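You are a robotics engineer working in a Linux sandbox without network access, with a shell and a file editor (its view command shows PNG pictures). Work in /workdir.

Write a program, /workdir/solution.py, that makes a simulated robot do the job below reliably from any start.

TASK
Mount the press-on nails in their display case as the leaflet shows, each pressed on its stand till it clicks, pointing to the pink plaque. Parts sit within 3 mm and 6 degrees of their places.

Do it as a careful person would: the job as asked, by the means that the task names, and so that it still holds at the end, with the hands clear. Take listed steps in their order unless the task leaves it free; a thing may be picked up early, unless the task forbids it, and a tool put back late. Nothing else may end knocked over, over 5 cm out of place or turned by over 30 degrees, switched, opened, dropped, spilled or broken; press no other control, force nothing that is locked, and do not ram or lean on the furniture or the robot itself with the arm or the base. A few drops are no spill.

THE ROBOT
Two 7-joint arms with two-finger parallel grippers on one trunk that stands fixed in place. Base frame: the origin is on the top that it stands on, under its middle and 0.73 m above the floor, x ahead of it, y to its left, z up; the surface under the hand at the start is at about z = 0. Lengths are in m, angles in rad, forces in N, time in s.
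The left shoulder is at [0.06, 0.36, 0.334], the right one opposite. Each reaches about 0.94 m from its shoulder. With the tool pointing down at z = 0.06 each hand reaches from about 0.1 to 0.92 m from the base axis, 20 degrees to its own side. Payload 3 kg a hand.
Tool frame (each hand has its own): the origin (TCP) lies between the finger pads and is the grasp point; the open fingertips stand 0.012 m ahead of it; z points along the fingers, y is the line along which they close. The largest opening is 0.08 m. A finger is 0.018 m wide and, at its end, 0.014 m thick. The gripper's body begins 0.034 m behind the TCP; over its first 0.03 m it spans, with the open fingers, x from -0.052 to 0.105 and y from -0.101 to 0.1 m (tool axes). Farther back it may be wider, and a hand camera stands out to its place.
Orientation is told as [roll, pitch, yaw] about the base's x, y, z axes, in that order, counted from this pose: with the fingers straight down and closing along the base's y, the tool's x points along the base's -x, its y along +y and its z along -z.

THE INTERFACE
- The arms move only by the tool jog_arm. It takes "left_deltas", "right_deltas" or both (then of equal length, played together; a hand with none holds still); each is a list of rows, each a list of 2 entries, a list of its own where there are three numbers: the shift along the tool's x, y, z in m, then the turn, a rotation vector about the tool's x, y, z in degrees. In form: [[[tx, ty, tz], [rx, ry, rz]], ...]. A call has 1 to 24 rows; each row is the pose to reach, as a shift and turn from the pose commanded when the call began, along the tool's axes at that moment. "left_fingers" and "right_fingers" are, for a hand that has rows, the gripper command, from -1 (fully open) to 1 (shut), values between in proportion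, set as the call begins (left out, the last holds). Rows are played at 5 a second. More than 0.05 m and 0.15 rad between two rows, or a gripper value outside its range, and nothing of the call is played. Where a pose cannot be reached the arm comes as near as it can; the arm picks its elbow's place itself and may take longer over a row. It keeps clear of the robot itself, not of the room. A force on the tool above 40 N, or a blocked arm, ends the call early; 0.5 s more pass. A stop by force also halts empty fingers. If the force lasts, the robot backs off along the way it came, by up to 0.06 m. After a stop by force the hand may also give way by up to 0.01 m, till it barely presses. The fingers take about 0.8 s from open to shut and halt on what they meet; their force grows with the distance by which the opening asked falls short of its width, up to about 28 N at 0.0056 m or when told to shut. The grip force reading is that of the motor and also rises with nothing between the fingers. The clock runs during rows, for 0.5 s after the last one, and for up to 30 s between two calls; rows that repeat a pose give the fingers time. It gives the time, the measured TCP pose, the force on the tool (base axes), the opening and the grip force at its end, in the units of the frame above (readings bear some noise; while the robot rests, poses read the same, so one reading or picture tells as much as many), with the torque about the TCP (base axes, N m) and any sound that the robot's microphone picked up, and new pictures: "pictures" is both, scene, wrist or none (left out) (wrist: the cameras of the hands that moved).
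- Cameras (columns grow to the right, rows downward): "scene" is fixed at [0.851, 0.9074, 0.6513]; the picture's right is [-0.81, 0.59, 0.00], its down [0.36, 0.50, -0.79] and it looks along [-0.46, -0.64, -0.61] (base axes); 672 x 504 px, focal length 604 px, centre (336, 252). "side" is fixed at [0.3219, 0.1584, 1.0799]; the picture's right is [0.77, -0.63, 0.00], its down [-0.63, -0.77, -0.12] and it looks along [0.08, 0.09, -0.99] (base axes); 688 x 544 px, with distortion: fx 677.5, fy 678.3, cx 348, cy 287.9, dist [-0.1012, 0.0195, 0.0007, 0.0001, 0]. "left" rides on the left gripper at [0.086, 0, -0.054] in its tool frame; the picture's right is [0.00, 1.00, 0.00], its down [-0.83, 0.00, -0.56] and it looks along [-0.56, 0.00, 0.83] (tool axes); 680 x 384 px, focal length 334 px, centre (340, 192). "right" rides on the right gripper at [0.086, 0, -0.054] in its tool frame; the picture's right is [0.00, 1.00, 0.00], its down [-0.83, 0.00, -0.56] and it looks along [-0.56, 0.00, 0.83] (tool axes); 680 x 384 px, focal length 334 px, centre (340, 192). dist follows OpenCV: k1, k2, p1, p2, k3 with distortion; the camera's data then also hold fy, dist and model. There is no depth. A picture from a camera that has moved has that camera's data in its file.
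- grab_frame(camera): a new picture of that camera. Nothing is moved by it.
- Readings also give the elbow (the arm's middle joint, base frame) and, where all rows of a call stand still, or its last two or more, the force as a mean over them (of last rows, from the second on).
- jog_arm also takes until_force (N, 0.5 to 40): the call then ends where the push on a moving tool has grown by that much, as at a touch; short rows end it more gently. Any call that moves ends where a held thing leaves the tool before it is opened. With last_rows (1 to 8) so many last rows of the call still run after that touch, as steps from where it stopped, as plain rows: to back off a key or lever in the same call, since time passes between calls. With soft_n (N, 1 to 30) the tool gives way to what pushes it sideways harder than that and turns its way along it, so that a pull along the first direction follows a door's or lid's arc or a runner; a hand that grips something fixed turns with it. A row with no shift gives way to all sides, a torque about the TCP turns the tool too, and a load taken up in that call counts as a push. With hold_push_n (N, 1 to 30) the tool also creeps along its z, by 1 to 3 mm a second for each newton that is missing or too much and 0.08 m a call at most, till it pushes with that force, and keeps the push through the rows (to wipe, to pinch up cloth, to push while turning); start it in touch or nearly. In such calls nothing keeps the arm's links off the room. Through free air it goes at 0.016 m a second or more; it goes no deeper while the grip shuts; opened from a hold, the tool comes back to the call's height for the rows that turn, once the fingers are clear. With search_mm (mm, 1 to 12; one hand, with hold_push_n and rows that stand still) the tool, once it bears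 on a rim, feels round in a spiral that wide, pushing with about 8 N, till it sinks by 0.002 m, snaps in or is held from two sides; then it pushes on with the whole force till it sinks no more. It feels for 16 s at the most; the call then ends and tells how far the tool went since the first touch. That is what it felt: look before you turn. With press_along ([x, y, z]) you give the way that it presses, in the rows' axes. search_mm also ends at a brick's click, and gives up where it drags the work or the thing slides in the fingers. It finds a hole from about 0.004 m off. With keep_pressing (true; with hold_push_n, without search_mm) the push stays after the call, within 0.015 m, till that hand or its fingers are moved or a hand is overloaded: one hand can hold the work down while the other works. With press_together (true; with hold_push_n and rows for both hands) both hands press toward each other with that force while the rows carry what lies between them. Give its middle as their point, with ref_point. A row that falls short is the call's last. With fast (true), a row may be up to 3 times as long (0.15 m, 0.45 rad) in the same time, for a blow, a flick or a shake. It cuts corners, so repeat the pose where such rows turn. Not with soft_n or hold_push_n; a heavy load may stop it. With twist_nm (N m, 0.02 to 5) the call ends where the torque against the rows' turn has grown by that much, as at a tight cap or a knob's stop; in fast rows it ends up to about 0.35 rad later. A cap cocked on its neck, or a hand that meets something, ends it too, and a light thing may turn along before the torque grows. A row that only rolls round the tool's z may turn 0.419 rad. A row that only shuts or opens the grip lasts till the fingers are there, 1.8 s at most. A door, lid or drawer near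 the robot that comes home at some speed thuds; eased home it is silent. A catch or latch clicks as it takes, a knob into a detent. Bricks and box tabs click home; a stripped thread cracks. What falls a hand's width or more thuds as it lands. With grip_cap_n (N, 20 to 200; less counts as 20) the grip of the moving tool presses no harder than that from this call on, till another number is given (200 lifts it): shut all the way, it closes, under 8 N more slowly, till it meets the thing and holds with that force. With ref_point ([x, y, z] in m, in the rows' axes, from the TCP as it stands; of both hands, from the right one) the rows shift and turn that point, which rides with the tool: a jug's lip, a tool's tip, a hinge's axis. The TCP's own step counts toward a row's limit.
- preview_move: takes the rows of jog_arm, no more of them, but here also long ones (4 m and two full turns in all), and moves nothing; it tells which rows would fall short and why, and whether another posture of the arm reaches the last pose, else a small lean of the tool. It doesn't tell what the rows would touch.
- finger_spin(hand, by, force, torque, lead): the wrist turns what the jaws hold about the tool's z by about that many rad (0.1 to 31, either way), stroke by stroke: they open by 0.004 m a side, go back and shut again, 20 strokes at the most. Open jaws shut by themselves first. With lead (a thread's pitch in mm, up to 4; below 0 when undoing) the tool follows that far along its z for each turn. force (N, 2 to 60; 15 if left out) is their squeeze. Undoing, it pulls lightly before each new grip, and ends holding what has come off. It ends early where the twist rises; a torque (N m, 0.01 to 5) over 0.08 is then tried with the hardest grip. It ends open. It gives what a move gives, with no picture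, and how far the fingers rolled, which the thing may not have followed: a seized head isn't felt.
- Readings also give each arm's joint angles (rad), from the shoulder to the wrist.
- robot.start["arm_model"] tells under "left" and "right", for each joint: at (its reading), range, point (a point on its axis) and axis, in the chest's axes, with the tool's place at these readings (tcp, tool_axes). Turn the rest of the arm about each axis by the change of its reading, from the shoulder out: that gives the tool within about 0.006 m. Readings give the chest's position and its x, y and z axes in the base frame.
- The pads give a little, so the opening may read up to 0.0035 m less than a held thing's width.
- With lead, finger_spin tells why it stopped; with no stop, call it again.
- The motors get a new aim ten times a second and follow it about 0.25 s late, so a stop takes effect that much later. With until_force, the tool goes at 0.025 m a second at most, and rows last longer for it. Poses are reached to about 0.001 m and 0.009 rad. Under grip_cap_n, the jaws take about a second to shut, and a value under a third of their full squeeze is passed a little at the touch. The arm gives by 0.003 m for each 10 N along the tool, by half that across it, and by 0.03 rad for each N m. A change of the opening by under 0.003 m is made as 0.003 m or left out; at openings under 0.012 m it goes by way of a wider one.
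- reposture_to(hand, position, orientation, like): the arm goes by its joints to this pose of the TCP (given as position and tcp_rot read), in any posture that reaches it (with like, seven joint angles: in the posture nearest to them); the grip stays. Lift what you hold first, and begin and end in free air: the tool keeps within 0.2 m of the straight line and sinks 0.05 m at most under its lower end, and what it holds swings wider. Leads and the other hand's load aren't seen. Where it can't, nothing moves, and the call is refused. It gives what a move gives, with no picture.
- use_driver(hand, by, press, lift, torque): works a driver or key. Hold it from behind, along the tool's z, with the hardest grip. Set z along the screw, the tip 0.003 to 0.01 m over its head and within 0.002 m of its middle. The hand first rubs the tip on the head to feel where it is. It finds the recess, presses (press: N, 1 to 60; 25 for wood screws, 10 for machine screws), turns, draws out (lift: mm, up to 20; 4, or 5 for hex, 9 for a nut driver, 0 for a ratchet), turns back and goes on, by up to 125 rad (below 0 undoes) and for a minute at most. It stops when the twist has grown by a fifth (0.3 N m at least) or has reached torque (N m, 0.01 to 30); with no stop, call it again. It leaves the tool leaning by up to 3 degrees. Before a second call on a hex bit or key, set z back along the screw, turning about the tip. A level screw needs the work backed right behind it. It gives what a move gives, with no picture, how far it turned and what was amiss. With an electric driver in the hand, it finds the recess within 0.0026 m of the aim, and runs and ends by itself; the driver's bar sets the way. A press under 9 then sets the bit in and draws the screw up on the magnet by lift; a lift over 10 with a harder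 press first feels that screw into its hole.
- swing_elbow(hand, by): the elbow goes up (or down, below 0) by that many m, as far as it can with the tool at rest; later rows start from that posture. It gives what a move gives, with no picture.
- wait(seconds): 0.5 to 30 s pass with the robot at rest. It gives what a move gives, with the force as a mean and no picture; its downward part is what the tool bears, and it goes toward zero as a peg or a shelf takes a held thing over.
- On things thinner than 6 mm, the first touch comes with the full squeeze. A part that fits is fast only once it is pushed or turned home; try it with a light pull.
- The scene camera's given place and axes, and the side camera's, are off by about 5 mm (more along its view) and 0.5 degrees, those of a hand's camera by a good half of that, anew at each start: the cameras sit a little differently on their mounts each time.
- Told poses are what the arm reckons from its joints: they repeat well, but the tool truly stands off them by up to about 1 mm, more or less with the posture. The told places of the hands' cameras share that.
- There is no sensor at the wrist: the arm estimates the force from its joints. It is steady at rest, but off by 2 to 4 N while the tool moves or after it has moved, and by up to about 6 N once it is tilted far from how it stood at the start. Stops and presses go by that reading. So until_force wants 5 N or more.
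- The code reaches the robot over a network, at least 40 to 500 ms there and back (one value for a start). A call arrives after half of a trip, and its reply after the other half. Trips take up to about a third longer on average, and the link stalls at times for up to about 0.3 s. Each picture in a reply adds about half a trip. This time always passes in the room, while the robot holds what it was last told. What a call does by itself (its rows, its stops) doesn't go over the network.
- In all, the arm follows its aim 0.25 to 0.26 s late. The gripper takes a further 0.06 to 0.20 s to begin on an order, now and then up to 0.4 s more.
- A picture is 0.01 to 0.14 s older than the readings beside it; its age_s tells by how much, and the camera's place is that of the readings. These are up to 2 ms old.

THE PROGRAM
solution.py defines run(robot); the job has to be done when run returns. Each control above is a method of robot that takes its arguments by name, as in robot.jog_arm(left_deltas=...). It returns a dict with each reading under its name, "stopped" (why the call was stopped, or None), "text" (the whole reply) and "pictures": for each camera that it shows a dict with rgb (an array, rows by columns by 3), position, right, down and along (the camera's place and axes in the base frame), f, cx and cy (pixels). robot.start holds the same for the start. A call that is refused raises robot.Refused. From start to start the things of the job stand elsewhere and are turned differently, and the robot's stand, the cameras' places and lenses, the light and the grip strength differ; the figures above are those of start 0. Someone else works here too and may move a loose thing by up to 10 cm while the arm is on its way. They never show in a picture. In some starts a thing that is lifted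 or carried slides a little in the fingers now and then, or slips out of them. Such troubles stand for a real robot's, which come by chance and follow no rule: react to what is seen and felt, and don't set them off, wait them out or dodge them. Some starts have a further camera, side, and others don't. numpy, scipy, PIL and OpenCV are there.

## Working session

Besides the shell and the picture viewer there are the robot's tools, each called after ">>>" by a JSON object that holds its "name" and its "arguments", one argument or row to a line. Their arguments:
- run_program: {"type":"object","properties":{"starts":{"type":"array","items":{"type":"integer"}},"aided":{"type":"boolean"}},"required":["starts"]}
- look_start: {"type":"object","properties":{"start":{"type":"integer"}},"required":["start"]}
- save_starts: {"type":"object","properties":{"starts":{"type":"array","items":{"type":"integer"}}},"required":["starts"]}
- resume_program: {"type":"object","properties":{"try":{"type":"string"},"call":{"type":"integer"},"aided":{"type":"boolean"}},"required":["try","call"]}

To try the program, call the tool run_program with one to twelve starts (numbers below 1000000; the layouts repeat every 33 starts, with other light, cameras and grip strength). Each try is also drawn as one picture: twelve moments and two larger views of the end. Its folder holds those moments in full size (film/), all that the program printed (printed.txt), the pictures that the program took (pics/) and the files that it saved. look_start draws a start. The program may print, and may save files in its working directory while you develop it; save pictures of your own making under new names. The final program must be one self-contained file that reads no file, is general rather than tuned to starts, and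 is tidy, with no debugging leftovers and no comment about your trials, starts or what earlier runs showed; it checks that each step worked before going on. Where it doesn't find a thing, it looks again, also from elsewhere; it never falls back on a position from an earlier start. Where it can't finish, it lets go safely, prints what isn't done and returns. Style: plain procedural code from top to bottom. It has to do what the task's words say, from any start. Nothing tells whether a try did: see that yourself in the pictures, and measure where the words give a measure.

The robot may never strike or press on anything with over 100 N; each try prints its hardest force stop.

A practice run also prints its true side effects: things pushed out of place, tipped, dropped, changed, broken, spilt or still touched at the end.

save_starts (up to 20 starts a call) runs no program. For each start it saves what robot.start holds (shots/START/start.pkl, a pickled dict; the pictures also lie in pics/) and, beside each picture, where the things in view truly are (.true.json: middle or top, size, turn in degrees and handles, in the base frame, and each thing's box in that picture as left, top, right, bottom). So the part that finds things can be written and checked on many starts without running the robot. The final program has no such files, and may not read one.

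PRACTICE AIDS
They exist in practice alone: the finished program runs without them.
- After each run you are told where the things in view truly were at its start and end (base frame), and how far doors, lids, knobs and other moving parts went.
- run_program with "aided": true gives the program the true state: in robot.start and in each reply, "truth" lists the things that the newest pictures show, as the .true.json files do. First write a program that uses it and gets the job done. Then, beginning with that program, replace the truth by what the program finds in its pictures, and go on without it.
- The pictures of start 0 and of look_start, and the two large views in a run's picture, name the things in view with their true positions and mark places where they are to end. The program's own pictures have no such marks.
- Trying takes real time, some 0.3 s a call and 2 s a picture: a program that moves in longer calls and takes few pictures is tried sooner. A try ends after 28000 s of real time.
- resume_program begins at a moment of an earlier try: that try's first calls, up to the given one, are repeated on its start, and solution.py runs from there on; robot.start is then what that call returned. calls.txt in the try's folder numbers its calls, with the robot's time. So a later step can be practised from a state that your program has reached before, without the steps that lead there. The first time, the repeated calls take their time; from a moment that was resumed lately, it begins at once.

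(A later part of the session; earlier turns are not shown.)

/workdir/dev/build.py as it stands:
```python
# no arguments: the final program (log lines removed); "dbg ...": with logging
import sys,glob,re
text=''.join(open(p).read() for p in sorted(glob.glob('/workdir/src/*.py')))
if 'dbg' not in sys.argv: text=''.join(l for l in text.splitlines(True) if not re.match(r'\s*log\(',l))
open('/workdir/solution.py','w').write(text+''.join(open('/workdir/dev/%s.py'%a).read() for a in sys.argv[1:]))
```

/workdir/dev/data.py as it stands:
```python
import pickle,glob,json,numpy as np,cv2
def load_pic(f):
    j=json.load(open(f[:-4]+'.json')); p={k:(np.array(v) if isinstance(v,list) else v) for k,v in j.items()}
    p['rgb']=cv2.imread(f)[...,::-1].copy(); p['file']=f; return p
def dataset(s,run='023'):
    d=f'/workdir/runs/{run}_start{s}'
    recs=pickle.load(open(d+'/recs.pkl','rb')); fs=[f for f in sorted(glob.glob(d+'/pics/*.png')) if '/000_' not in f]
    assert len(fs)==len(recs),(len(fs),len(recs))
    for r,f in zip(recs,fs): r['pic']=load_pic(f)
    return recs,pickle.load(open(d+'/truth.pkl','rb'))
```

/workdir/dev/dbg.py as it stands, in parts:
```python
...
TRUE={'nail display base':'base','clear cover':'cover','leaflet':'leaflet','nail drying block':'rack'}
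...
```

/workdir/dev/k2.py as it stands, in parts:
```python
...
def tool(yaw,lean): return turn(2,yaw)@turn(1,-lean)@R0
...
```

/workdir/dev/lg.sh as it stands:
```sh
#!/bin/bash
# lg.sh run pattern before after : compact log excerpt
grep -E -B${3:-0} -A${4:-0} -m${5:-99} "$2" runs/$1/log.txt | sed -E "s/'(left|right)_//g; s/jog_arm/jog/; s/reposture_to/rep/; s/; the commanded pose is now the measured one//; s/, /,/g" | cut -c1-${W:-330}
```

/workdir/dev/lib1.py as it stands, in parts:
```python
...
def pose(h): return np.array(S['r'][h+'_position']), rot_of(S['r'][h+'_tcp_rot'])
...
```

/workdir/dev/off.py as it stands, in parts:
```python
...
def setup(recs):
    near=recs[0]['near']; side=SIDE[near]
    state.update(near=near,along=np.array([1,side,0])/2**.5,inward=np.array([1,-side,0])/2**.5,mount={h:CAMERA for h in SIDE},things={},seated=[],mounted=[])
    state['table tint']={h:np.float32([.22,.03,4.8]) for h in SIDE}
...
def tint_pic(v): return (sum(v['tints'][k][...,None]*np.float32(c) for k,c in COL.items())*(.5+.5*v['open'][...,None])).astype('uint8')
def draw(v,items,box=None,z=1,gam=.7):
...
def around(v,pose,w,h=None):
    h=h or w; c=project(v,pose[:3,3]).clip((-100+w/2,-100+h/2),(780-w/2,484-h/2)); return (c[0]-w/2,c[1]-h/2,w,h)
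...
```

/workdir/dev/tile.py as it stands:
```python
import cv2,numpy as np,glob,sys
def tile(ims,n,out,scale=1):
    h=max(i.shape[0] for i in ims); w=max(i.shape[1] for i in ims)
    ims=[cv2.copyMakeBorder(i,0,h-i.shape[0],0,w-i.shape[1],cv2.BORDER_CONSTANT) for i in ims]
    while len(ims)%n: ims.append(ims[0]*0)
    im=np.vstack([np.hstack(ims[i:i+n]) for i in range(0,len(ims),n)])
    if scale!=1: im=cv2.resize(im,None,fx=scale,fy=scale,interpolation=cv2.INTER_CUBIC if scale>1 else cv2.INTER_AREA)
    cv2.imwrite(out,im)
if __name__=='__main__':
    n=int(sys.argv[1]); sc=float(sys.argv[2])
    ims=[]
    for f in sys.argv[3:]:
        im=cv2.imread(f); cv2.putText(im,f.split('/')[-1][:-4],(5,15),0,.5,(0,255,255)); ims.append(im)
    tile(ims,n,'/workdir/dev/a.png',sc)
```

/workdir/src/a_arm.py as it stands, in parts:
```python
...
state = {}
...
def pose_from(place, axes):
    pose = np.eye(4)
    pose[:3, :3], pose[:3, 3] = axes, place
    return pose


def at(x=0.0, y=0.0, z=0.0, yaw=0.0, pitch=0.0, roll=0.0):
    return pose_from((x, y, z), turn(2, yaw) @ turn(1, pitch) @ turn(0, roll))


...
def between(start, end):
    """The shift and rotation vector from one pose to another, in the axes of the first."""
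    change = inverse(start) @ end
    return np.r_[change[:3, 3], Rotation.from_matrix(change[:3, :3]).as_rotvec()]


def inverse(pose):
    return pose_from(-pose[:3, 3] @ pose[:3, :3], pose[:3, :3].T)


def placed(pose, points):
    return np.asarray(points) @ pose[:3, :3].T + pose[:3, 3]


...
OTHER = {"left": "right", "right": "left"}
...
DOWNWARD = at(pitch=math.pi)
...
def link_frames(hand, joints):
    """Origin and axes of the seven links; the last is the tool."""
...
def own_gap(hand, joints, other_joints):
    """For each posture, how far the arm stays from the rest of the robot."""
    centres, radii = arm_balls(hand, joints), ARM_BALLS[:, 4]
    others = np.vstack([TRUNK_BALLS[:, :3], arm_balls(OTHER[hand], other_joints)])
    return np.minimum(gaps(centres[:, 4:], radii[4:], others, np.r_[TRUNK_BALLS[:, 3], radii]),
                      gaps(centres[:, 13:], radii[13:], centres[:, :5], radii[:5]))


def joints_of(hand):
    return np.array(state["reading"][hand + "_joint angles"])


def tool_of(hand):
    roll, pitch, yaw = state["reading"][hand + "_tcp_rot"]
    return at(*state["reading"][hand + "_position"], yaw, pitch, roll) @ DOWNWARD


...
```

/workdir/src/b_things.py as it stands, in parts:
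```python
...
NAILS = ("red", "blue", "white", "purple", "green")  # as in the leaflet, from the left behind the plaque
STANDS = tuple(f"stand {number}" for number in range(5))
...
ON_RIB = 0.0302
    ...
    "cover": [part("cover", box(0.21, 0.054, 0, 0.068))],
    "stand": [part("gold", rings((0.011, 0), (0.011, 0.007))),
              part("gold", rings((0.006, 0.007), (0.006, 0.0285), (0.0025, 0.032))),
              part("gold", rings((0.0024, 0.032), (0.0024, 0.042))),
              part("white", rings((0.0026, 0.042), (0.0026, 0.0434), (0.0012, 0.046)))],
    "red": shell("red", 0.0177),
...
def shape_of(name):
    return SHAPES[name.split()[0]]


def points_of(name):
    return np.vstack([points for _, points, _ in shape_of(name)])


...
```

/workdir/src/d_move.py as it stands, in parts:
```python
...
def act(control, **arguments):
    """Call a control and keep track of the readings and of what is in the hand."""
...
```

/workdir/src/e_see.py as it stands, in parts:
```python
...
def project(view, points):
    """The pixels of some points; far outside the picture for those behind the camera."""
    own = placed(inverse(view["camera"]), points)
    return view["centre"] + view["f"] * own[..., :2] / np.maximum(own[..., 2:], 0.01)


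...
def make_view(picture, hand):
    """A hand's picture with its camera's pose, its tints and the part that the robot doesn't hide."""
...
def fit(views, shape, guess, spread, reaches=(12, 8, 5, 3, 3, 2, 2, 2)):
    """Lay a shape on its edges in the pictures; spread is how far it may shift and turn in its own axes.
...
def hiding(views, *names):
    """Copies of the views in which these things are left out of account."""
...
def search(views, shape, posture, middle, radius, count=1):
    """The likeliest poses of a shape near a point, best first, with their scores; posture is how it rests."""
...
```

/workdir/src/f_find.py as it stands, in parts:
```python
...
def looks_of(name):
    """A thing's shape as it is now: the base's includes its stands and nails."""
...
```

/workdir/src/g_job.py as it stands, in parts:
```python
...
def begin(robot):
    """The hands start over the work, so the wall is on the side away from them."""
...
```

```bash
cd /workdir; cat > dev/rv.py <<'E'
# replay of logged views
from off import *
import os
def log(*a,**k): pass
class Run:
    def __init__(s,name):
        s.d='/workdir/runs/'+name; s.recs=pickle.load(open(s.d+'/views.pkl','rb'))
        s.files=[f for f in sorted(glob.glob(s.d+'/pics/*.png')) if '/000_' not in f]; s.log=open(s.d+'/log.txt').read().split('\n')
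        s.after={}; k=None
        for l in s.log:
            m=re.match(r'\d+ picture (\d+)',l)
            if m: k=int(m[1])-1; s.after[k]=[]
            elif l.startswith('#') and k is not None: s.after[k].append(l[2:])
    def load(s,k):
        r=s.recs[k]; setup([r]); state.update(pickle.loads(pickle.dumps({x:r[x] for x in ('things','placed','held','mount','table tint','reading')}))); state['last seen']={}
        return r
    def view(s,k):
        r=s.load(k); v=make_view(load_pic(s.files[k]),r['hand']); v['hand']=r['hand']; v['truth']=r['truth']; return v
    def where(s,pat): return [k for k,a in s.after.items() if any(re.search(pat,l) for l in a)]
def runs(pat): return [Run(os.path.basename(d)) for d in sorted(glob.glob('/workdir/runs/'+pat)) if os.path.exists(d+'/views.pkl')]
E
cd dev; cat > u1.py <<'E'
from rv import *
R=Run('025_start11')
for n,h,a,b in ((123,'left',[0.738,0.998,0.559,1.304,-0.545,0.871,-2.224],[0.851,0.719,0.397,1.588,0.037,1.28,0.632]),(168,'right',None,[1.59,-0.122,-0.574,2.753,2.684,-0.433,1.182])):
    k=max(i for i,r in enumerate(R.recs) if r['n']<n); R.load(k)
    if a is None: a=joints_of(h)
    q=np.linspace(a,b,12); print(np.array(a),joints_of(OTHER[h])); print(1000*own_gap(h,q,joints_of(OTHER[h]))); print(link_frames(h,q)[6][0][:,2])
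E=[]
for R in runs('02[45]*'):
    for k in R.where('^lowered'):
        a=R.after[k]; R.load(k); t=tool_of(R.recs[k]['hand']); x=t[:2,0]/np.linalg.norm(t[:2,0]); y=t[:2,1]
        e=[np.array(re.search(r'err (\S+) (\S+) (\S+)',l).groups(),float) for l in a[:2]]
        lo=np.array(re.findall(r'-?[\d.]+',[l for l in a if l.startswith('lowered')][0]),float)
        print(R.d[-7:],R.recs[k]['hand'][0],'lean %.2f'%math.asin(t[2,0]),'hand x %.1f y %.1f z %.1f'%(e[0][:2]@x,e[0][:2]@y,e[0][2]),' base x %.1f y %.1f z %.1f'%(e[1][:2]@x,e[1][:2]@y,e[1][2]-6.5),' diff %.1f %.1f'%((e[0]-e[1])[:2]@x,(e[0]-e[1])[:2]@y),'lowered',lo[:3],[l[9:24] for l in a if l.startswith('searched')])
E
python3 u1.py
```

```text
[ 0.74  1.    0.56  1.3  -0.55  0.87 -2.22] [-1.25 -0.1  -0.04  2.3  -0.01  0.95 -0.8 ]
[79.39 73.45 68.11 63.39 59.31 55.88 53.11 51.01 49.59 48.83 48.75 49.32]
[0.1  0.1  0.1  0.1  0.1  0.1  0.11 0.11 0.11 0.12 0.12 0.13]
[-0.23  0.11  0.07  2.55 -0.17  0.61 -0.53] [ 0.15 -0.95 -0.    2.85 -0.01  1.25 -0.6 ]
[155.63 155.76 155.86 155.94 155.98 156.   155.99 155.95 144.89 117.59  96.68  73.61]
[0.12 0.13 0.14 0.16 0.17 0.17 0.17 0.17 0.17 0.16 0.15 0.15]
start10 l lean 0.25 hand x 0.5 y -0.8 z 0.1  base x 0.9 y 0.4 z -0.4  diff -0.4 -1.2 lowered [0.6 0.1 0.2] []
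start10 r lean 0.02 hand x 3.0 y 1.0 z 4.5  base x -0.3 y 0.3 z -0.5  diff 3.3 0.8 lowered [-0.8  0.2 11.3] ['[-3.6 0.8 4.5 m']
start10 l lean 0.49 hand x -1.1 y -0.1 z -0.4  base x 0.4 y -0.6 z -0.5  diff -1.5 0.5 lowered [-2.3 -0.3  5.6] ['[-0.6 0.1 -0.1 ']
start11 r lean 0.23 hand x 0.1 y -0.4 z 0.2  base x 0.7 y -0.2 z -0.2  diff -0.6 -0.2 lowered [ 1.4 -0.2  0.4] []
start11 l lean -0.01 hand x -1.2 y 0.0 z 0.2  base x 0.0 y -0.5 z -0.2  diff -1.2 0.5 lowered [-0.3 -0.1  6.7] ['[1.3 0.5 0.2 mm']
start11 l lean -0.02 hand x -1.1 y 0.5 z -0.5  base x 0.6 y 0.4 z -0.3  diff -1.7 0.1 lowered [ 0.8 -0.2 -0.2] []
start13 l lean -0.01 hand x -2.1 y -0.2 z 0.0  base x 1.0 y -0.3 z 0.9  diff -3.0 0.1 lowered [ 0.8 -0.2  6.2] ['[1.9 -0.0 -1.1 ']
start13 l lean -0.25 hand x -1.5 y 0.6 z 0.4  base x 0.9 y -0.2 z 0.4  diff -2.4 0.8 lowered [ 1.3 -0.   6.9] ['[1.8 -0.8 -0.5 ']
start13 r lean -0.26 hand x -1.7 y 0.1 z 0.7  base x 0.2 y 0.8 z 0.6  diff -1.9 -0.7 lowered [ 1.1 -0.2 -0.6] []
start13 r lean -0.01 hand x -1.5 y -0.2 z 0.4  base x -1.1 y -0.5 z -0.7  diff -0.3 0.4 lowered [-0.5  0.7  0.9] []
start13 r lean -0.00 hand x -0.9 y 0.1 z 0.2  base x -1.1 y -0.5 z -0.8  diff 0.2 0.6 lowered [-0.2 -0.3  1.5] []
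start29 l lean 0.24 hand x -0.8 y 0.3 z -0.6  base x 0.3 y 1.3 z 0.7  diff -1.0 -1.0 lowered [ 0.9  0.2 -1. ] []
start29 l lean -0.01 hand x -0.9 y 1.1 z 0.5  base x 0.7 y 1.2 z 0.2  diff -1.6 -0.1 lowered [ 0.5  0.  -0.2] []
start29 l lean -0.00 hand x -1.7 y 0.5 z -0.6  base x -0.0 y 1.1 z 0.3  diff -1.7 -0.6 lowered [ 1.  -0.1  5.4] ['[-7.2 -4.4 -1.4']
start29 l lean -0.01 hand x -0.1 y 1.2 z -0.4  base x 0.7 y 0.8 z -0.3  diff -0.7 0.4 lowered [0.  0.  0.2] []
start29 r lean -0.26 hand x -1.2 y 0.8 z -0.2  base x 0.4 y 0.3 z -0.1  diff -1.6 0.5 lowered [1.1 0.5 7.1] ['[2.0 -1.5 -0.5 ']
start32 r lean -0.01 hand x -1.1 y 0.5 z 0.2  base x 0.1 y 0.6 z 0.3  diff -1.2 -0.1 lowered [-0.5 -0.3  6.6] ['[1.6 0.9 -0.4 m']
start32 r lean -0.02 hand x -1.4 y -0.4 z -0.7  base x 0.4 y 0.2 z 0.7  diff -1.9 -0.6 lowered [0.7 0.3 5.3] ['[3.4 0.6 3.4 mm']
start32 l lean 0.24 hand x -1.3 y -0.4 z 0.3  base x 1.1 y -0.2 z 0.3  diff -2.4 -0.3 lowered [0.8 0.  0.8] []
start32 l lean -0.25 hand x -1.7 y 0.1 z 0.2  base x 0.0 y 0.0 z 0.2  diff -1.7 0.1 lowered [1.5 0.2 6.7] ['[1.8 0.1 -0.7 m']
start32 r lean 0.25 hand x 0.2 y -0.4 z 1.3  base x 0.3 y 0.6 z 0.4  diff -0.2 -1.0 lowered [-0.1  0.3  0.7] []
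```

```bash
cd /workdir/dev; cat > u2.py <<'E'
from rv import *
ims=[]
for R in runs('025*'):
    ks=[k for k in R.where('^before grip') if 'stand' in R.after[k][0]][:2]
    for k in ks:
        n=R.after[k][0].split(' agreement')[0][8:]
        for j in (k,k+1):
            v=R.view(j); p=R.recs[j+1]['things'][n] if j==k else state['things'][n]
            if j==k:
                p=fit([v],shape_of(n),state['things'][n],[.002,.002,.0001,0,0,0])[0]
            b=around(v,p@at(z=.02),130,170); ims.append(draw(v,[(shape_of(n),p)],b,2.6))
tile(ims[:10],5,'a.png')
E
python3 u2.py; cd ..; sed -n '121,126p;163,168p' runs/025_start11/calls.txt
cat > dev/exp_ref.py <<'E'
def _run(robot):
    begin(robot)
    if abs(joints_of('left')[6]+2.224)<.05: h,b='left',np.array([0.851,0.719,0.397,1.588,0.037,1.28,0.632])
    else: h,b='right',np.array([1.59,-0.122,-0.574,2.753,2.684,-0.433,1.182])
    a=joints_of(h)
    for share in (1,.25,.5,.7,.8,.9,1):
        q=a+(b-a)*share; tool=pose_from(*link_frames(h,q)[6])
        try:
            r=act("reposture_to", hand=h, position=tool[:3, 3].tolist(), like=q.tolist(),orientation=Rotation.from_matrix((tool @ DOWNWARD)[:3, :3]).as_euler("xyz").tolist())
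            print(share,'ok',(joints_of(h)-q).round(2),r['stopped'])
        except robot.Refused as e:
            d=between(tool_of(h),tool); r=robot.preview_move(**{h+'_deltas':[[d[:3].tolist(),np.degrees(d[3:]).tolist()]]})
            print(share,e,'gap %.3f'%own_gap(h,q[None],joints_of(OTHER[h]))[0],r['text'][:300])
E
python3 dev/build.py dbg exp_ref
```

```text
121 220.0 s jog_arm
122 220.3 s grab_frame
123 223.0 s reposture_to
124 225.3 s jog_arm
125 227.3 s jog_arm
126 227.6 s grab_frame
163 287.1 s jog_arm
164 287.4 s grab_frame
165 290.1 s jog_arm
166 291.9 s jog_arm
167 292.2 s grab_frame
168 295.3 s reposture_to
```

View /workdir/dev/a.png

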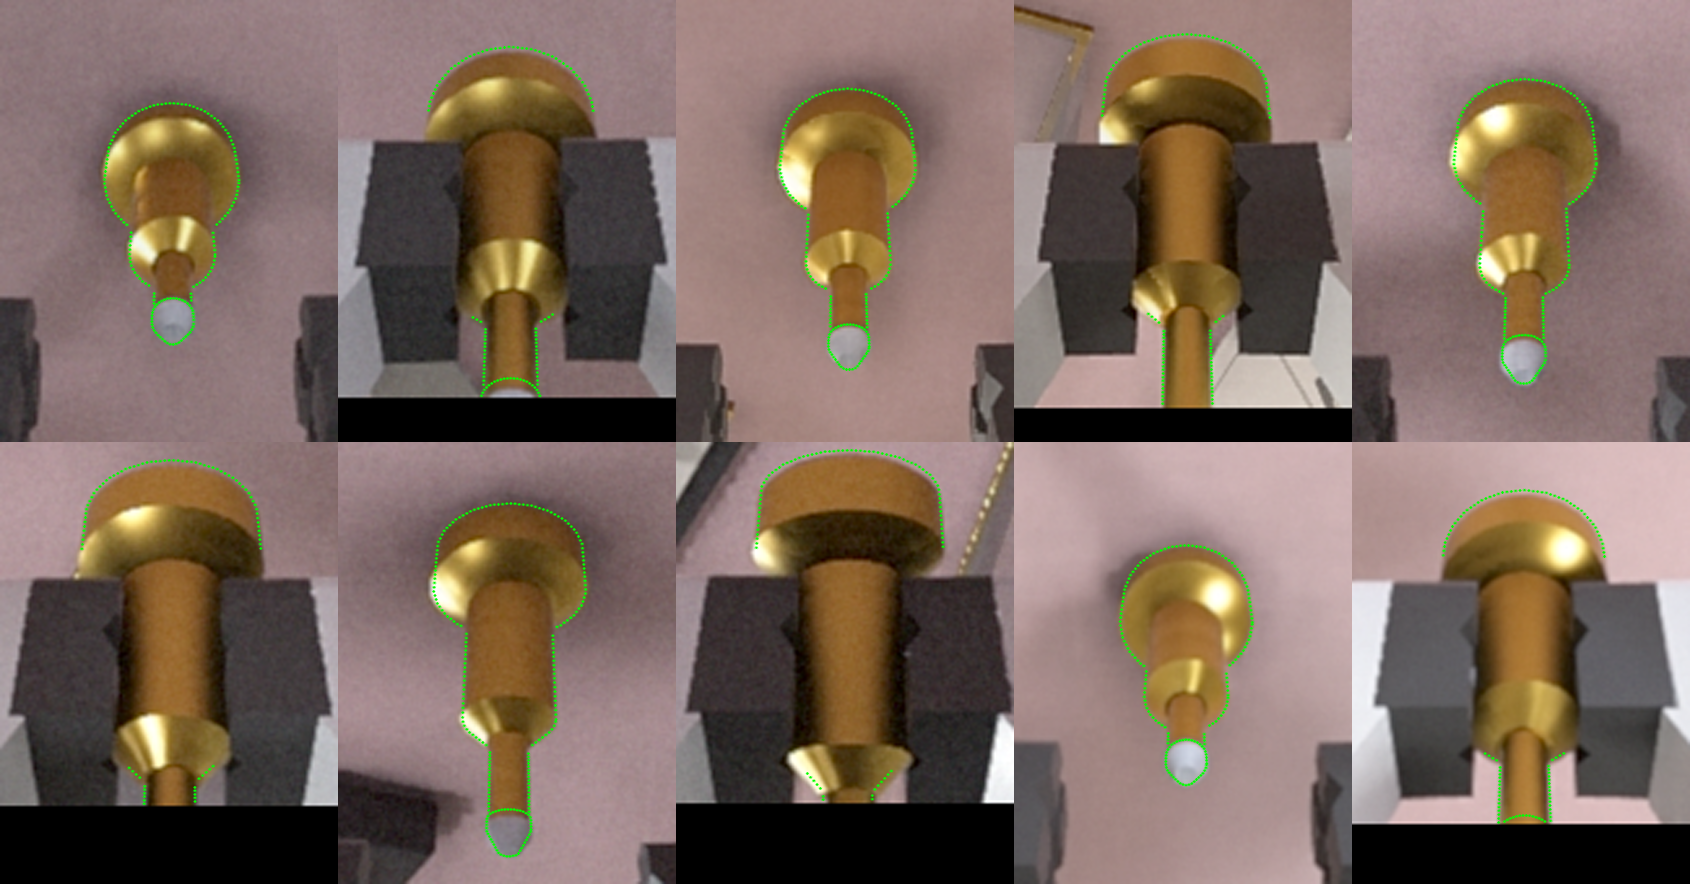

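```bash
cd /workdir/dev; cat >> rv.py <<'E'
def short(t): return TRUE.get(t['name']) or (t['name'].split()[0] if 'tip' in t['name'] else 'stand' if t['name']=='nail stand' else t['name'])
def truth_of(v,name,pose):
    c=pose[:3,3] if name in NAILS else placed(pose,(points_of(name).min(0)+points_of(name).max(0))/2)
    ts=[t for t in v['truth'] or [] if short(t)==name.split()[0]]
    if not ts: return None,None
    t=min(ts,key=lambda t:np.linalg.norm(c-t['centre'])); return t,1000*(c-t['centre'])
def in_tool(v,e):
    t=v['tool']; x=t[:2,0]/np.linalg.norm(t[:2,0]); return np.array([e[:2]@x,e[:2]@t[:2,1],e[2]])
E
cat > u3.py <<'E'
from rv import *
import collections
G=collections.defaultdict(list)
for R in runs('025*'):
    for k,a in R.after.items():
        for l in a:
            m=re.match(r'(confirm|in hand|mounted) (.*) agreement',l)
            if not m or m[2]=='cover': continue
            v=R.view(k); n=m[2]; p=state['things'][n].copy(); vs=[v]
            if m[1]!='in hand':
                if state['held']: vs=hiding(vs,state['held']['name'])
                p[2,3]=ON_RIB if n in NAILS else .014 if m[1]=='mounted' else 0
            if m[1]=='mounted' and n in NAILS: continue
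            p,ag=fit(vs,looks_of(n),p,[.003,.003,0,0,0,0 if n in STANDS else .03]); t,e=truth_of(v,n,p)
            if t is None or t['tilt']>3: continue
            if n=='base': e[2]=0
            d=v['camera'][:3,3]-p[:3,3]
            if n=='base': d=v['camera'][:3,3]-v['tool'][:3,3]*(1,1,0)-(0,0,.021)
            G[m[1],'nail' if n in NAILS else n.split()[0],'high' if d[2]>.125 else 'low'].append([*in_tool(v,e),math.hypot(*d[:2])/d[2],ag])
for k in sorted(G): print(k,len(G[k]),np.mean(G[k],0),np.std(G[k],0)[:3])
E
python3 u3.py
```

```text
('confirm', 'base', 'high') 39 [0.24 0.09 0.   0.5  0.48] [0.65 0.61 0.  ]
('confirm', 'base', 'low') 27 [-0.06  0.21  0.    0.86  0.47] [0.63 0.65 0.  ]
('confirm', 'nail', 'high') 16 [ 0.16  0.11 -0.05  0.56  0.74] [1.   0.48 0.43]
('confirm', 'nail', 'low') 15 [-0.11 -0.02  0.    1.06  0.74] [0.61 0.47 0.4 ]
('confirm', 'stand', 'high') 25 [-0.32  0.14 -0.    0.5   0.55] [0.46 0.58 0.  ]
('confirm', 'stand', 'low') 15 [-0.82  0.11 -0.    0.84  0.52] [0.44 0.37 0.  ]
('in hand', 'nail', 'low') 39 [-0.3  -0.08 -0.24  1.42  0.53] [0.75 0.37 0.54]
('in hand', 'stand', 'low') 56 [-1.26  0.22  0.06  1.15  0.55] [0.67 0.5  0.39]
('mounted', 'stand', 'high') 16 [-1.95  0.01 -0.    0.53  0.41] [1.43 0.45 0.  ]
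```

>>> {"name": "resume_program", "arguments": {
  "try": "runs/025_start11",
  "call": 123
}}

```text
start 11: the program ran to its end; ended at 234 s after 8 calls; force stops 0; side effects: nail post is still touched; picture: runs/026_start11/film.png
truly, at the start (base frame, m): nail display base middle [0.232, -0.148, 0.011], turned -77.0 degrees; nail stand middle [0.293, -0.415, 0.023], turned -27.0 degrees; nail stand middle [0.331, 0.018, 0.023], turned 30.0 degrees; nail stand middle [0.439, -0.096, 0.023], turned 106.0 degrees; nail stand middle [0.379, -0.309, 0.023], turned 164.0 degrees; nail stand middle [0.388, -0.24, 0.023], turned 121.0 degrees; clear cover middle [0.552, -0.237, 0.034], turned -43.0 degrees; red nail tip middle [0.46, -0.396, 0.03], turned -61.0 degrees; blue nail tip middle [0.412, -0.494, 0.03], turned -61.0 degrees; white nail tip middle [0.376, -0.423, 0.03], turned 119.0 degrees; purple nail tip middle [0.485, -0.432, 0.03], turned 119.0 degrees; green nail tip middle [0.393, -0.459, 0.031], turned -61.0 degrees; leaflet middle [0.652, -0.049, 0.133], turned -40.0 degrees; nail drying block middle [0.438, -0.434, 0.016], turned -61.0 degrees
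truly, at the end (base frame, m): nail display base middle [0.232, -0.148, 0.011], turned -77.0 degrees; nail stand middle [0.247, -0.221, 0.126], turned -153.0 degrees; nail stand middle [0.215, -0.073, 0.037], turned 65.0 degrees; nail stand middle [0.298, -0.196, 0.023], turned 159.0 degrees; nail stand middle [0.232, -0.147, 0.037], turned 88.0 degrees; nail stand middle [0.24, -0.184, 0.037], turned 112.0 degrees; clear cover middle [0.552, -0.237, 0.034], turned -43.0 degrees; red nail tip middle [0.46, -0.396, 0.03], turned -61.0 degrees; blue nail tip middle [0.412, -0.494, 0.03], turned -61.0 degrees; white nail tip middle [0.376, -0.423, 0.03], turned 119.0 degrees; purple nail tip middle [0.485, -0.432, 0.03], turned 119.0 degrees; green nail tip middle [0.393, -0.459, 0.031], turned -61.0 degrees; nail drying block middle [0.438, -0.434, 0.016], turned -61.0 degrees; leaflet middle [0.652, -0.049, 0.133], turned -40.0 degrees
1 it found no way there; nothing moved gap 0.049 every row is in reach
0.25 ok [ 0.01 -0.   -0.01 -0.    0.01  0.   -0.01] None
0.5 ok [ 0.02 -0.01 -0.02 -0.    0.02  0.   -0.01] None
0.7 ok [ 0.02 -0.   -0.02  0.    0.01 -0.   -0.01] None
0.8 ok [ 0.   -0.   -0.01 -0.    0.   -0.   -0.  ] None
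0.9 ok [-0.  0.  0. -0. -0.  0. -0.] None
1 ok [ 0.02 -0.01 -0.02  0.    0.01 -0.   -0.01] None
calls 8 pics 0 real 14 cpu 0
```

>>> {"name": "resume_program", "arguments": {
  "try": "runs/025_start11",
  "call": 164
}}

```text
start 11: the program ran to its end; ended at 300 s after 8 calls; force stops 0; side effects: nail purple is still touched; picture: runs/027_start11/film.png
truly, at the start (base frame, m): nail display base middle [0.232, -0.148, 0.011], turned -77.0 degrees; nail stand middle [0.293, -0.415, 0.023], turned -27.0 degrees; nail stand middle [0.331, 0.018, 0.023], turned 30.0 degrees; nail stand middle [0.439, -0.096, 0.023], turned 106.0 degrees; nail stand middle [0.379, -0.309, 0.023], turned 164.0 degrees; nail stand middle [0.388, -0.24, 0.023], turned 121.0 degrees; clear cover middle [0.552, -0.237, 0.034], turned -43.0 degrees; red nail tip middle [0.46, -0.396, 0.03], turned -61.0 degrees; blue nail tip middle [0.412, -0.494, 0.03], turned -61.0 degrees; white nail tip middle [0.376, -0.423, 0.03], turned 119.0 degrees; purple nail tip middle [0.485, -0.432, 0.03], turned 119.0 degrees; green nail tip middle [0.393, -0.459, 0.031], turned -61.0 degrees; leaflet middle [0.652, -0.049, 0.133], turned -40.0 degrees; nail drying block middle [0.438, -0.434, 0.016], turned -61.0 degrees
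truly, at the end (base frame, m): nail display base middle [0.232, -0.148, 0.011], turned -77.0 degrees; nail stand middle [0.314, -0.319, 0.007], turned 86.0 degrees; nail stand middle [0.215, -0.073, 0.037], turned 66.0 degrees; nail stand middle [0.298, -0.196, 0.023], turned 159.0 degrees; nail stand middle [0.232, -0.147, 0.037], turned 88.0 degrees; nail stand middle [0.24, -0.184, 0.037], turned 112.0 degrees; clear cover middle [0.552, -0.237, 0.034], turned -43.0 degrees; red nail tip middle [0.213, -0.074, 0.058], turned -77.0 degrees; blue nail tip middle [0.412, -0.494, 0.03], turned -61.0 degrees; white nail tip middle [0.376, -0.423, 0.03], turned 119.0 degrees; purple nail tip middle [0.238, -0.186, 0.148], turned -76.0 degrees; green nail tip middle [0.393, -0.459, 0.031], turned -61.0 degrees; nail polish bottle middle [0.371, 0.414, 0.037], turned -41.0 degrees; nail polish bottle middle [0.265, 0.47, 0.037], turned -37.0 degrees; nail drying block middle [0.438, -0.434, 0.016], turned -61.0 degrees; skin lotion bottle middle [0.208, 0.576, 0.07], turned -59.0 degrees
1 it found no way there; nothing moved gap 0.074 right hand would fall short: row 1 (row 1: joint 2, 4 at its end (1 is at the shoulder); short by 0.104 m and 0.855 rad; another posture of the arm reaches the last pose)
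0.25 ok [-0.13  0.    0.13 -0.   -0.02 -0.    0.02] None
0.5 ok [-0.44  0.    0.44 -0.    0.01  0.   -0.01] None
0.7 ok [-0.11  0.    0.1   0.    0.01  0.01 -0.01] None
0.8 ok [-0.14  0.01  0.14 -0.01  0.04  0.01 -0.04] None
0.9 ok [-0.05  0.    0.04 -0.    0.03  0.01 -0.04] None
1 ok [ 0.   -0.   -0.   -0.    0.01 -0.   -0.01] None
calls 8 pics 0 real 14 cpu 0
```

```bash
cd /workdir/dev; sed -i 's/rings((0.011, 0), (0.011, 0.007))/rings((0.011, 0.0011), (0.011, 0.0075))/; s/rings((0.006, 0.007), (0.006, 0.0285), (0.0025, 0.032))/rings((0.006, 0.0075), (0.006, 0.0295), (0.0025, 0.033))/; s/rings((0.0024, 0.032), (0.0024, 0.042))/rings((0.0024, 0.033), (0.0024, 0.043))/; s/rings((0.0026, 0.042), (0.0026, 0.0434), (0.0012, 0.046))/rings((0.0026, 0.043), (0.0026, 0.0444), (0.0012, 0.047))/' ../src/b_things.py; python3 u3.py | grep stand
cat > u4.py <<'E'
from rv import *
ims=[]
for R in runs('025*'):
    k=R.where('^in hand cover')
    for j in (k[0]-2,k[0],k[1]):
        v=R.view(j); v['open'][:]=1; ims+=[tint_pic(v)]
        if j==k[0]:
            r,g,b=np.log(cv2.GaussianBlur(v['rgb'],(0,0),.8)+4).transpose(2,0,1); c=np.stack([r-g,b-g,(r+g+b)/3],-1)-state['table tint'][v['hand']]
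            P=project(v,placed(inverse(state['held']['hold'])if 0 else v['tool']@inverse(state['held']['hold']),[[x,y,.0015] for x in (-.09,0,.05) for y in (-.0255,.0255)]+[[-.104,0,.0015],[.104,0,.0015]]))
            print([ (lambda w:w.reshape(-1,3)[w[...,1].argmin()].round(2).tolist())(c[int(y)-4:int(y)+5,int(x)-6:int(x)+7]) for x,y in P if 6<x<670 and 4<y<378])
tile(ims,3,'a.png',.75)
E
python3 u4.py
```

```text
('confirm', 'stand', 'high') 25 [0.16 0.13 1.05 0.49 0.53] [0.47 0.58 0.  ]
('confirm', 'stand', 'low') 15 [-0.04  0.1   1.05  0.84  0.49] [0.42 0.37 0.  ]
('in hand', 'stand', 'low') 56 [-0.17  0.22  1.11  1.14  0.47] [0.56 0.5  0.4 ]
('mounted', 'stand', 'high') 16 [-1.98  0.03  1.05  0.53  0.41] [1.09 0.52 0.  ]
[[-0.019999999552965164, -0.11999999731779099, -0.3799999952316284], [-0.009999999776482582, -0.12999999523162842, -0.3499999940395355], [-0.019999999552965164, -0.12999999523162842, -0.33000001311302185], [-0.05000000074505806, -0.15000000596046448, -0.36000001430511475], [-0.009999999776482582, -0.019999999552965164, -0.15000000596046448]]
[[-0.0, -0.11999999731779099, -0.36000001430511475], [-0.05000000074505806, -0.1599999964237213, -0.3199999928474426], [-0.009999999776482582, -0.12999999523162842, -0.33000001311302185], [-0.03999999910593033, -0.38999998569488525, 0.23000000417232513], [0.11999999731779099, -0.41999998688697815, -0.49000000953674316]]
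[[-0.07999999821186066, -0.09000000357627869, -0.30000001192092896], [-0.07999999821186066, -0.10999999940395355, -0.3199999928474426], [-0.09000000357627869, -0.15000000596046448, -0.28999999165534973], [-0.09000000357627869, -0.20000000298023224, -0.3700000047683716], [0.05000000074505806, -0.3100000023841858, -0.3700000047683716]]
[[-0.03999999910593033, -0.12999999523162842, -0.3100000023841858], [-0.03999999910593033, -0.12999999523162842, -0.2800000011920929], [-0.05000000074505806, -0.3799999952316284, 0.14000000059604645], [-0.07999999821186066, -0.1899999976158142, -0.28999999165534973], [0.05000000074505806, -0.41999998688697815, -0.3199999928474426]]
```

View /workdir/dev/a.png

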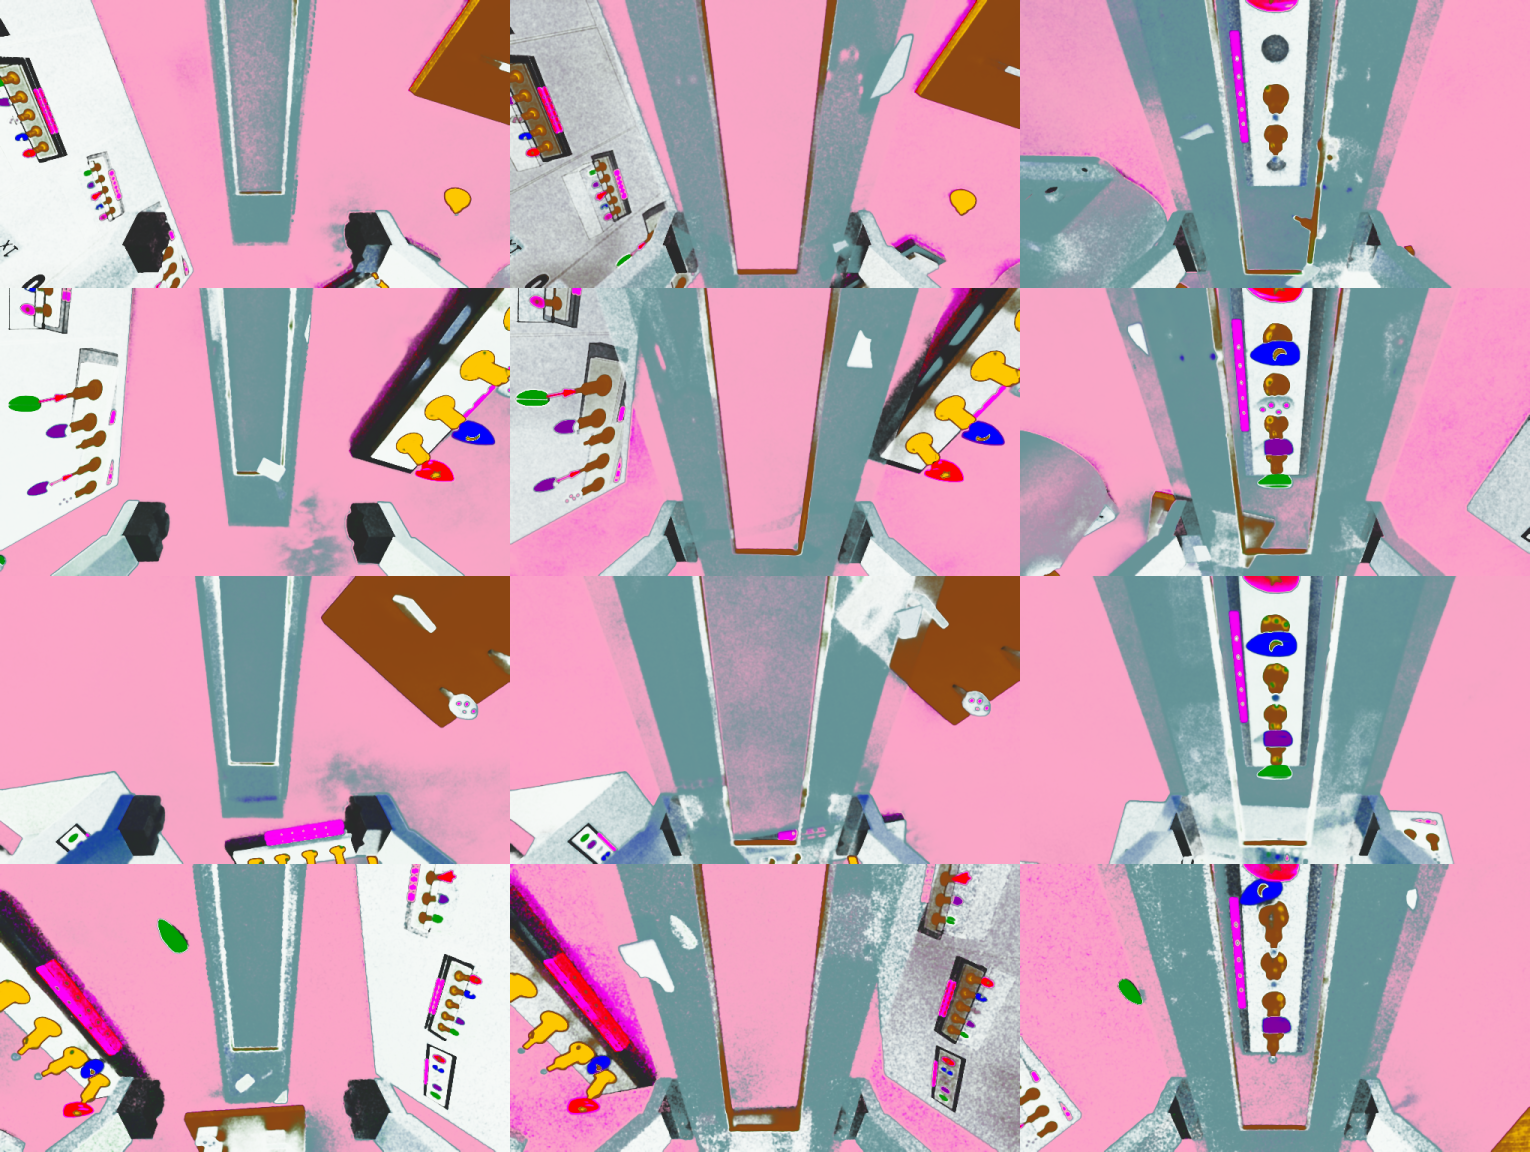

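```bash
cd /workdir
grep -h -o -E "\[[^\[]*short by.*" runs/0*/log.txt | head -3 | cut -c1-500; grep -h -i "short" runs/0*/printed.txt | head -3 | cut -c1-400; cd dev; python3 - <<'E'
from rv import *
for R in runs('02[45]*'):
    seen={}
    for r in R.recs:
        for t in r['truth'] or []:
            if ('tip' in t['name'] and t['centre'][2]<.026) or (t['name']=='nail stand' and t['tilt']>30 and t['centre'][2]<.05): seen[t['name'],tuple(np.round(t['centre'],2))]=t
    for t in seen.values(): print(R.d[-7:],t['name'],t['centre'],t['tilt'],t['foot_top_z'])
E
```

```text
["left hand out of reach, approached as far as the arm can: row 7 (row 7: the arm would meet the robot's body; short by 0.004 m and 0.0 rad)"]
["left hand out of reach, approached as far as the arm can: row 1 (row 1: the arm would meet the robot's body; short by 0.015 m and 0.0 rad)"]
['right hand would fall short: row 1 (row 1: joint 2, 4 at its end (1 is at the shoulder); short by 0.104 m and 0.855 rad; another posture of the arm reaches the last pose)']
PV [0.2, 0.3, 0.05] {'stopped': None, 'text': "left hand would fall short: row 1 (row 1: the arm would meet the robot's body; short by 0.197 m and 0.0 rad; no clear posture reaches the last pose from here)", 'left hand would fall short': "row 1 (row 1: the arm would meet the robot's body; short by 0.197 m and 0.0 rad; no clear posture reaches the last pose from here)", 'pictures': {}}
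PV [0.1, 0.05, 0.05] {'stopped': None, 'text': "left hand would fall short: row 1 (row 1: the arm would meet the robot's body; short by 0.365 m and 0.0 rad; another posture of the arm reaches the last pose)", 'left hand would fall short': "row 1 (row 1: the arm would meet the robot's body; short by 0.365 m and 0.0 rad; another posture of the arm reaches the last pose)", 'pictures': {}}
PV [0.03, 0.17, 0.05] {'stopped': None, 'text': "right hand would fall short: row 1 (row 1: the arm would meet the robot's body; short by 0.083 m and 0.0 rad; no clear posture reaches the last pose from here; it does with the tool turned by [0.367, 0.367, 0.0] rad about the base axes)", 'right hand would fall short': "row 1 (row 1: the arm would meet the robot's body; short by 0.083 m and 0.0 rad;
start11 nail stand [0.312, -0.318, 0.007] 103 [-0.013, 0.028]
start11 purple nail tip [0.53, -0.485, 0.003] 180 [0.0, 0.006]
start11 nail stand [0.237, -0.069, 0.027] 90 [0.012, 0.042]
start11 nail stand [0.253, -0.141, 0.029] 77 [0.012, 0.047]
start11 nail stand [0.263, -0.178, 0.027] 90 [0.014, 0.04]
start32 blue nail tip [0.313, 0.18, 0.024] 3 [0.02, 0.028]
start32 green nail tip [0.473, 0.146, 0.003] 180 [0.0, 0.006]
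start32 blue nail tip [0.3, 0.191, 0.024] 180 [0.021, 0.027]
```

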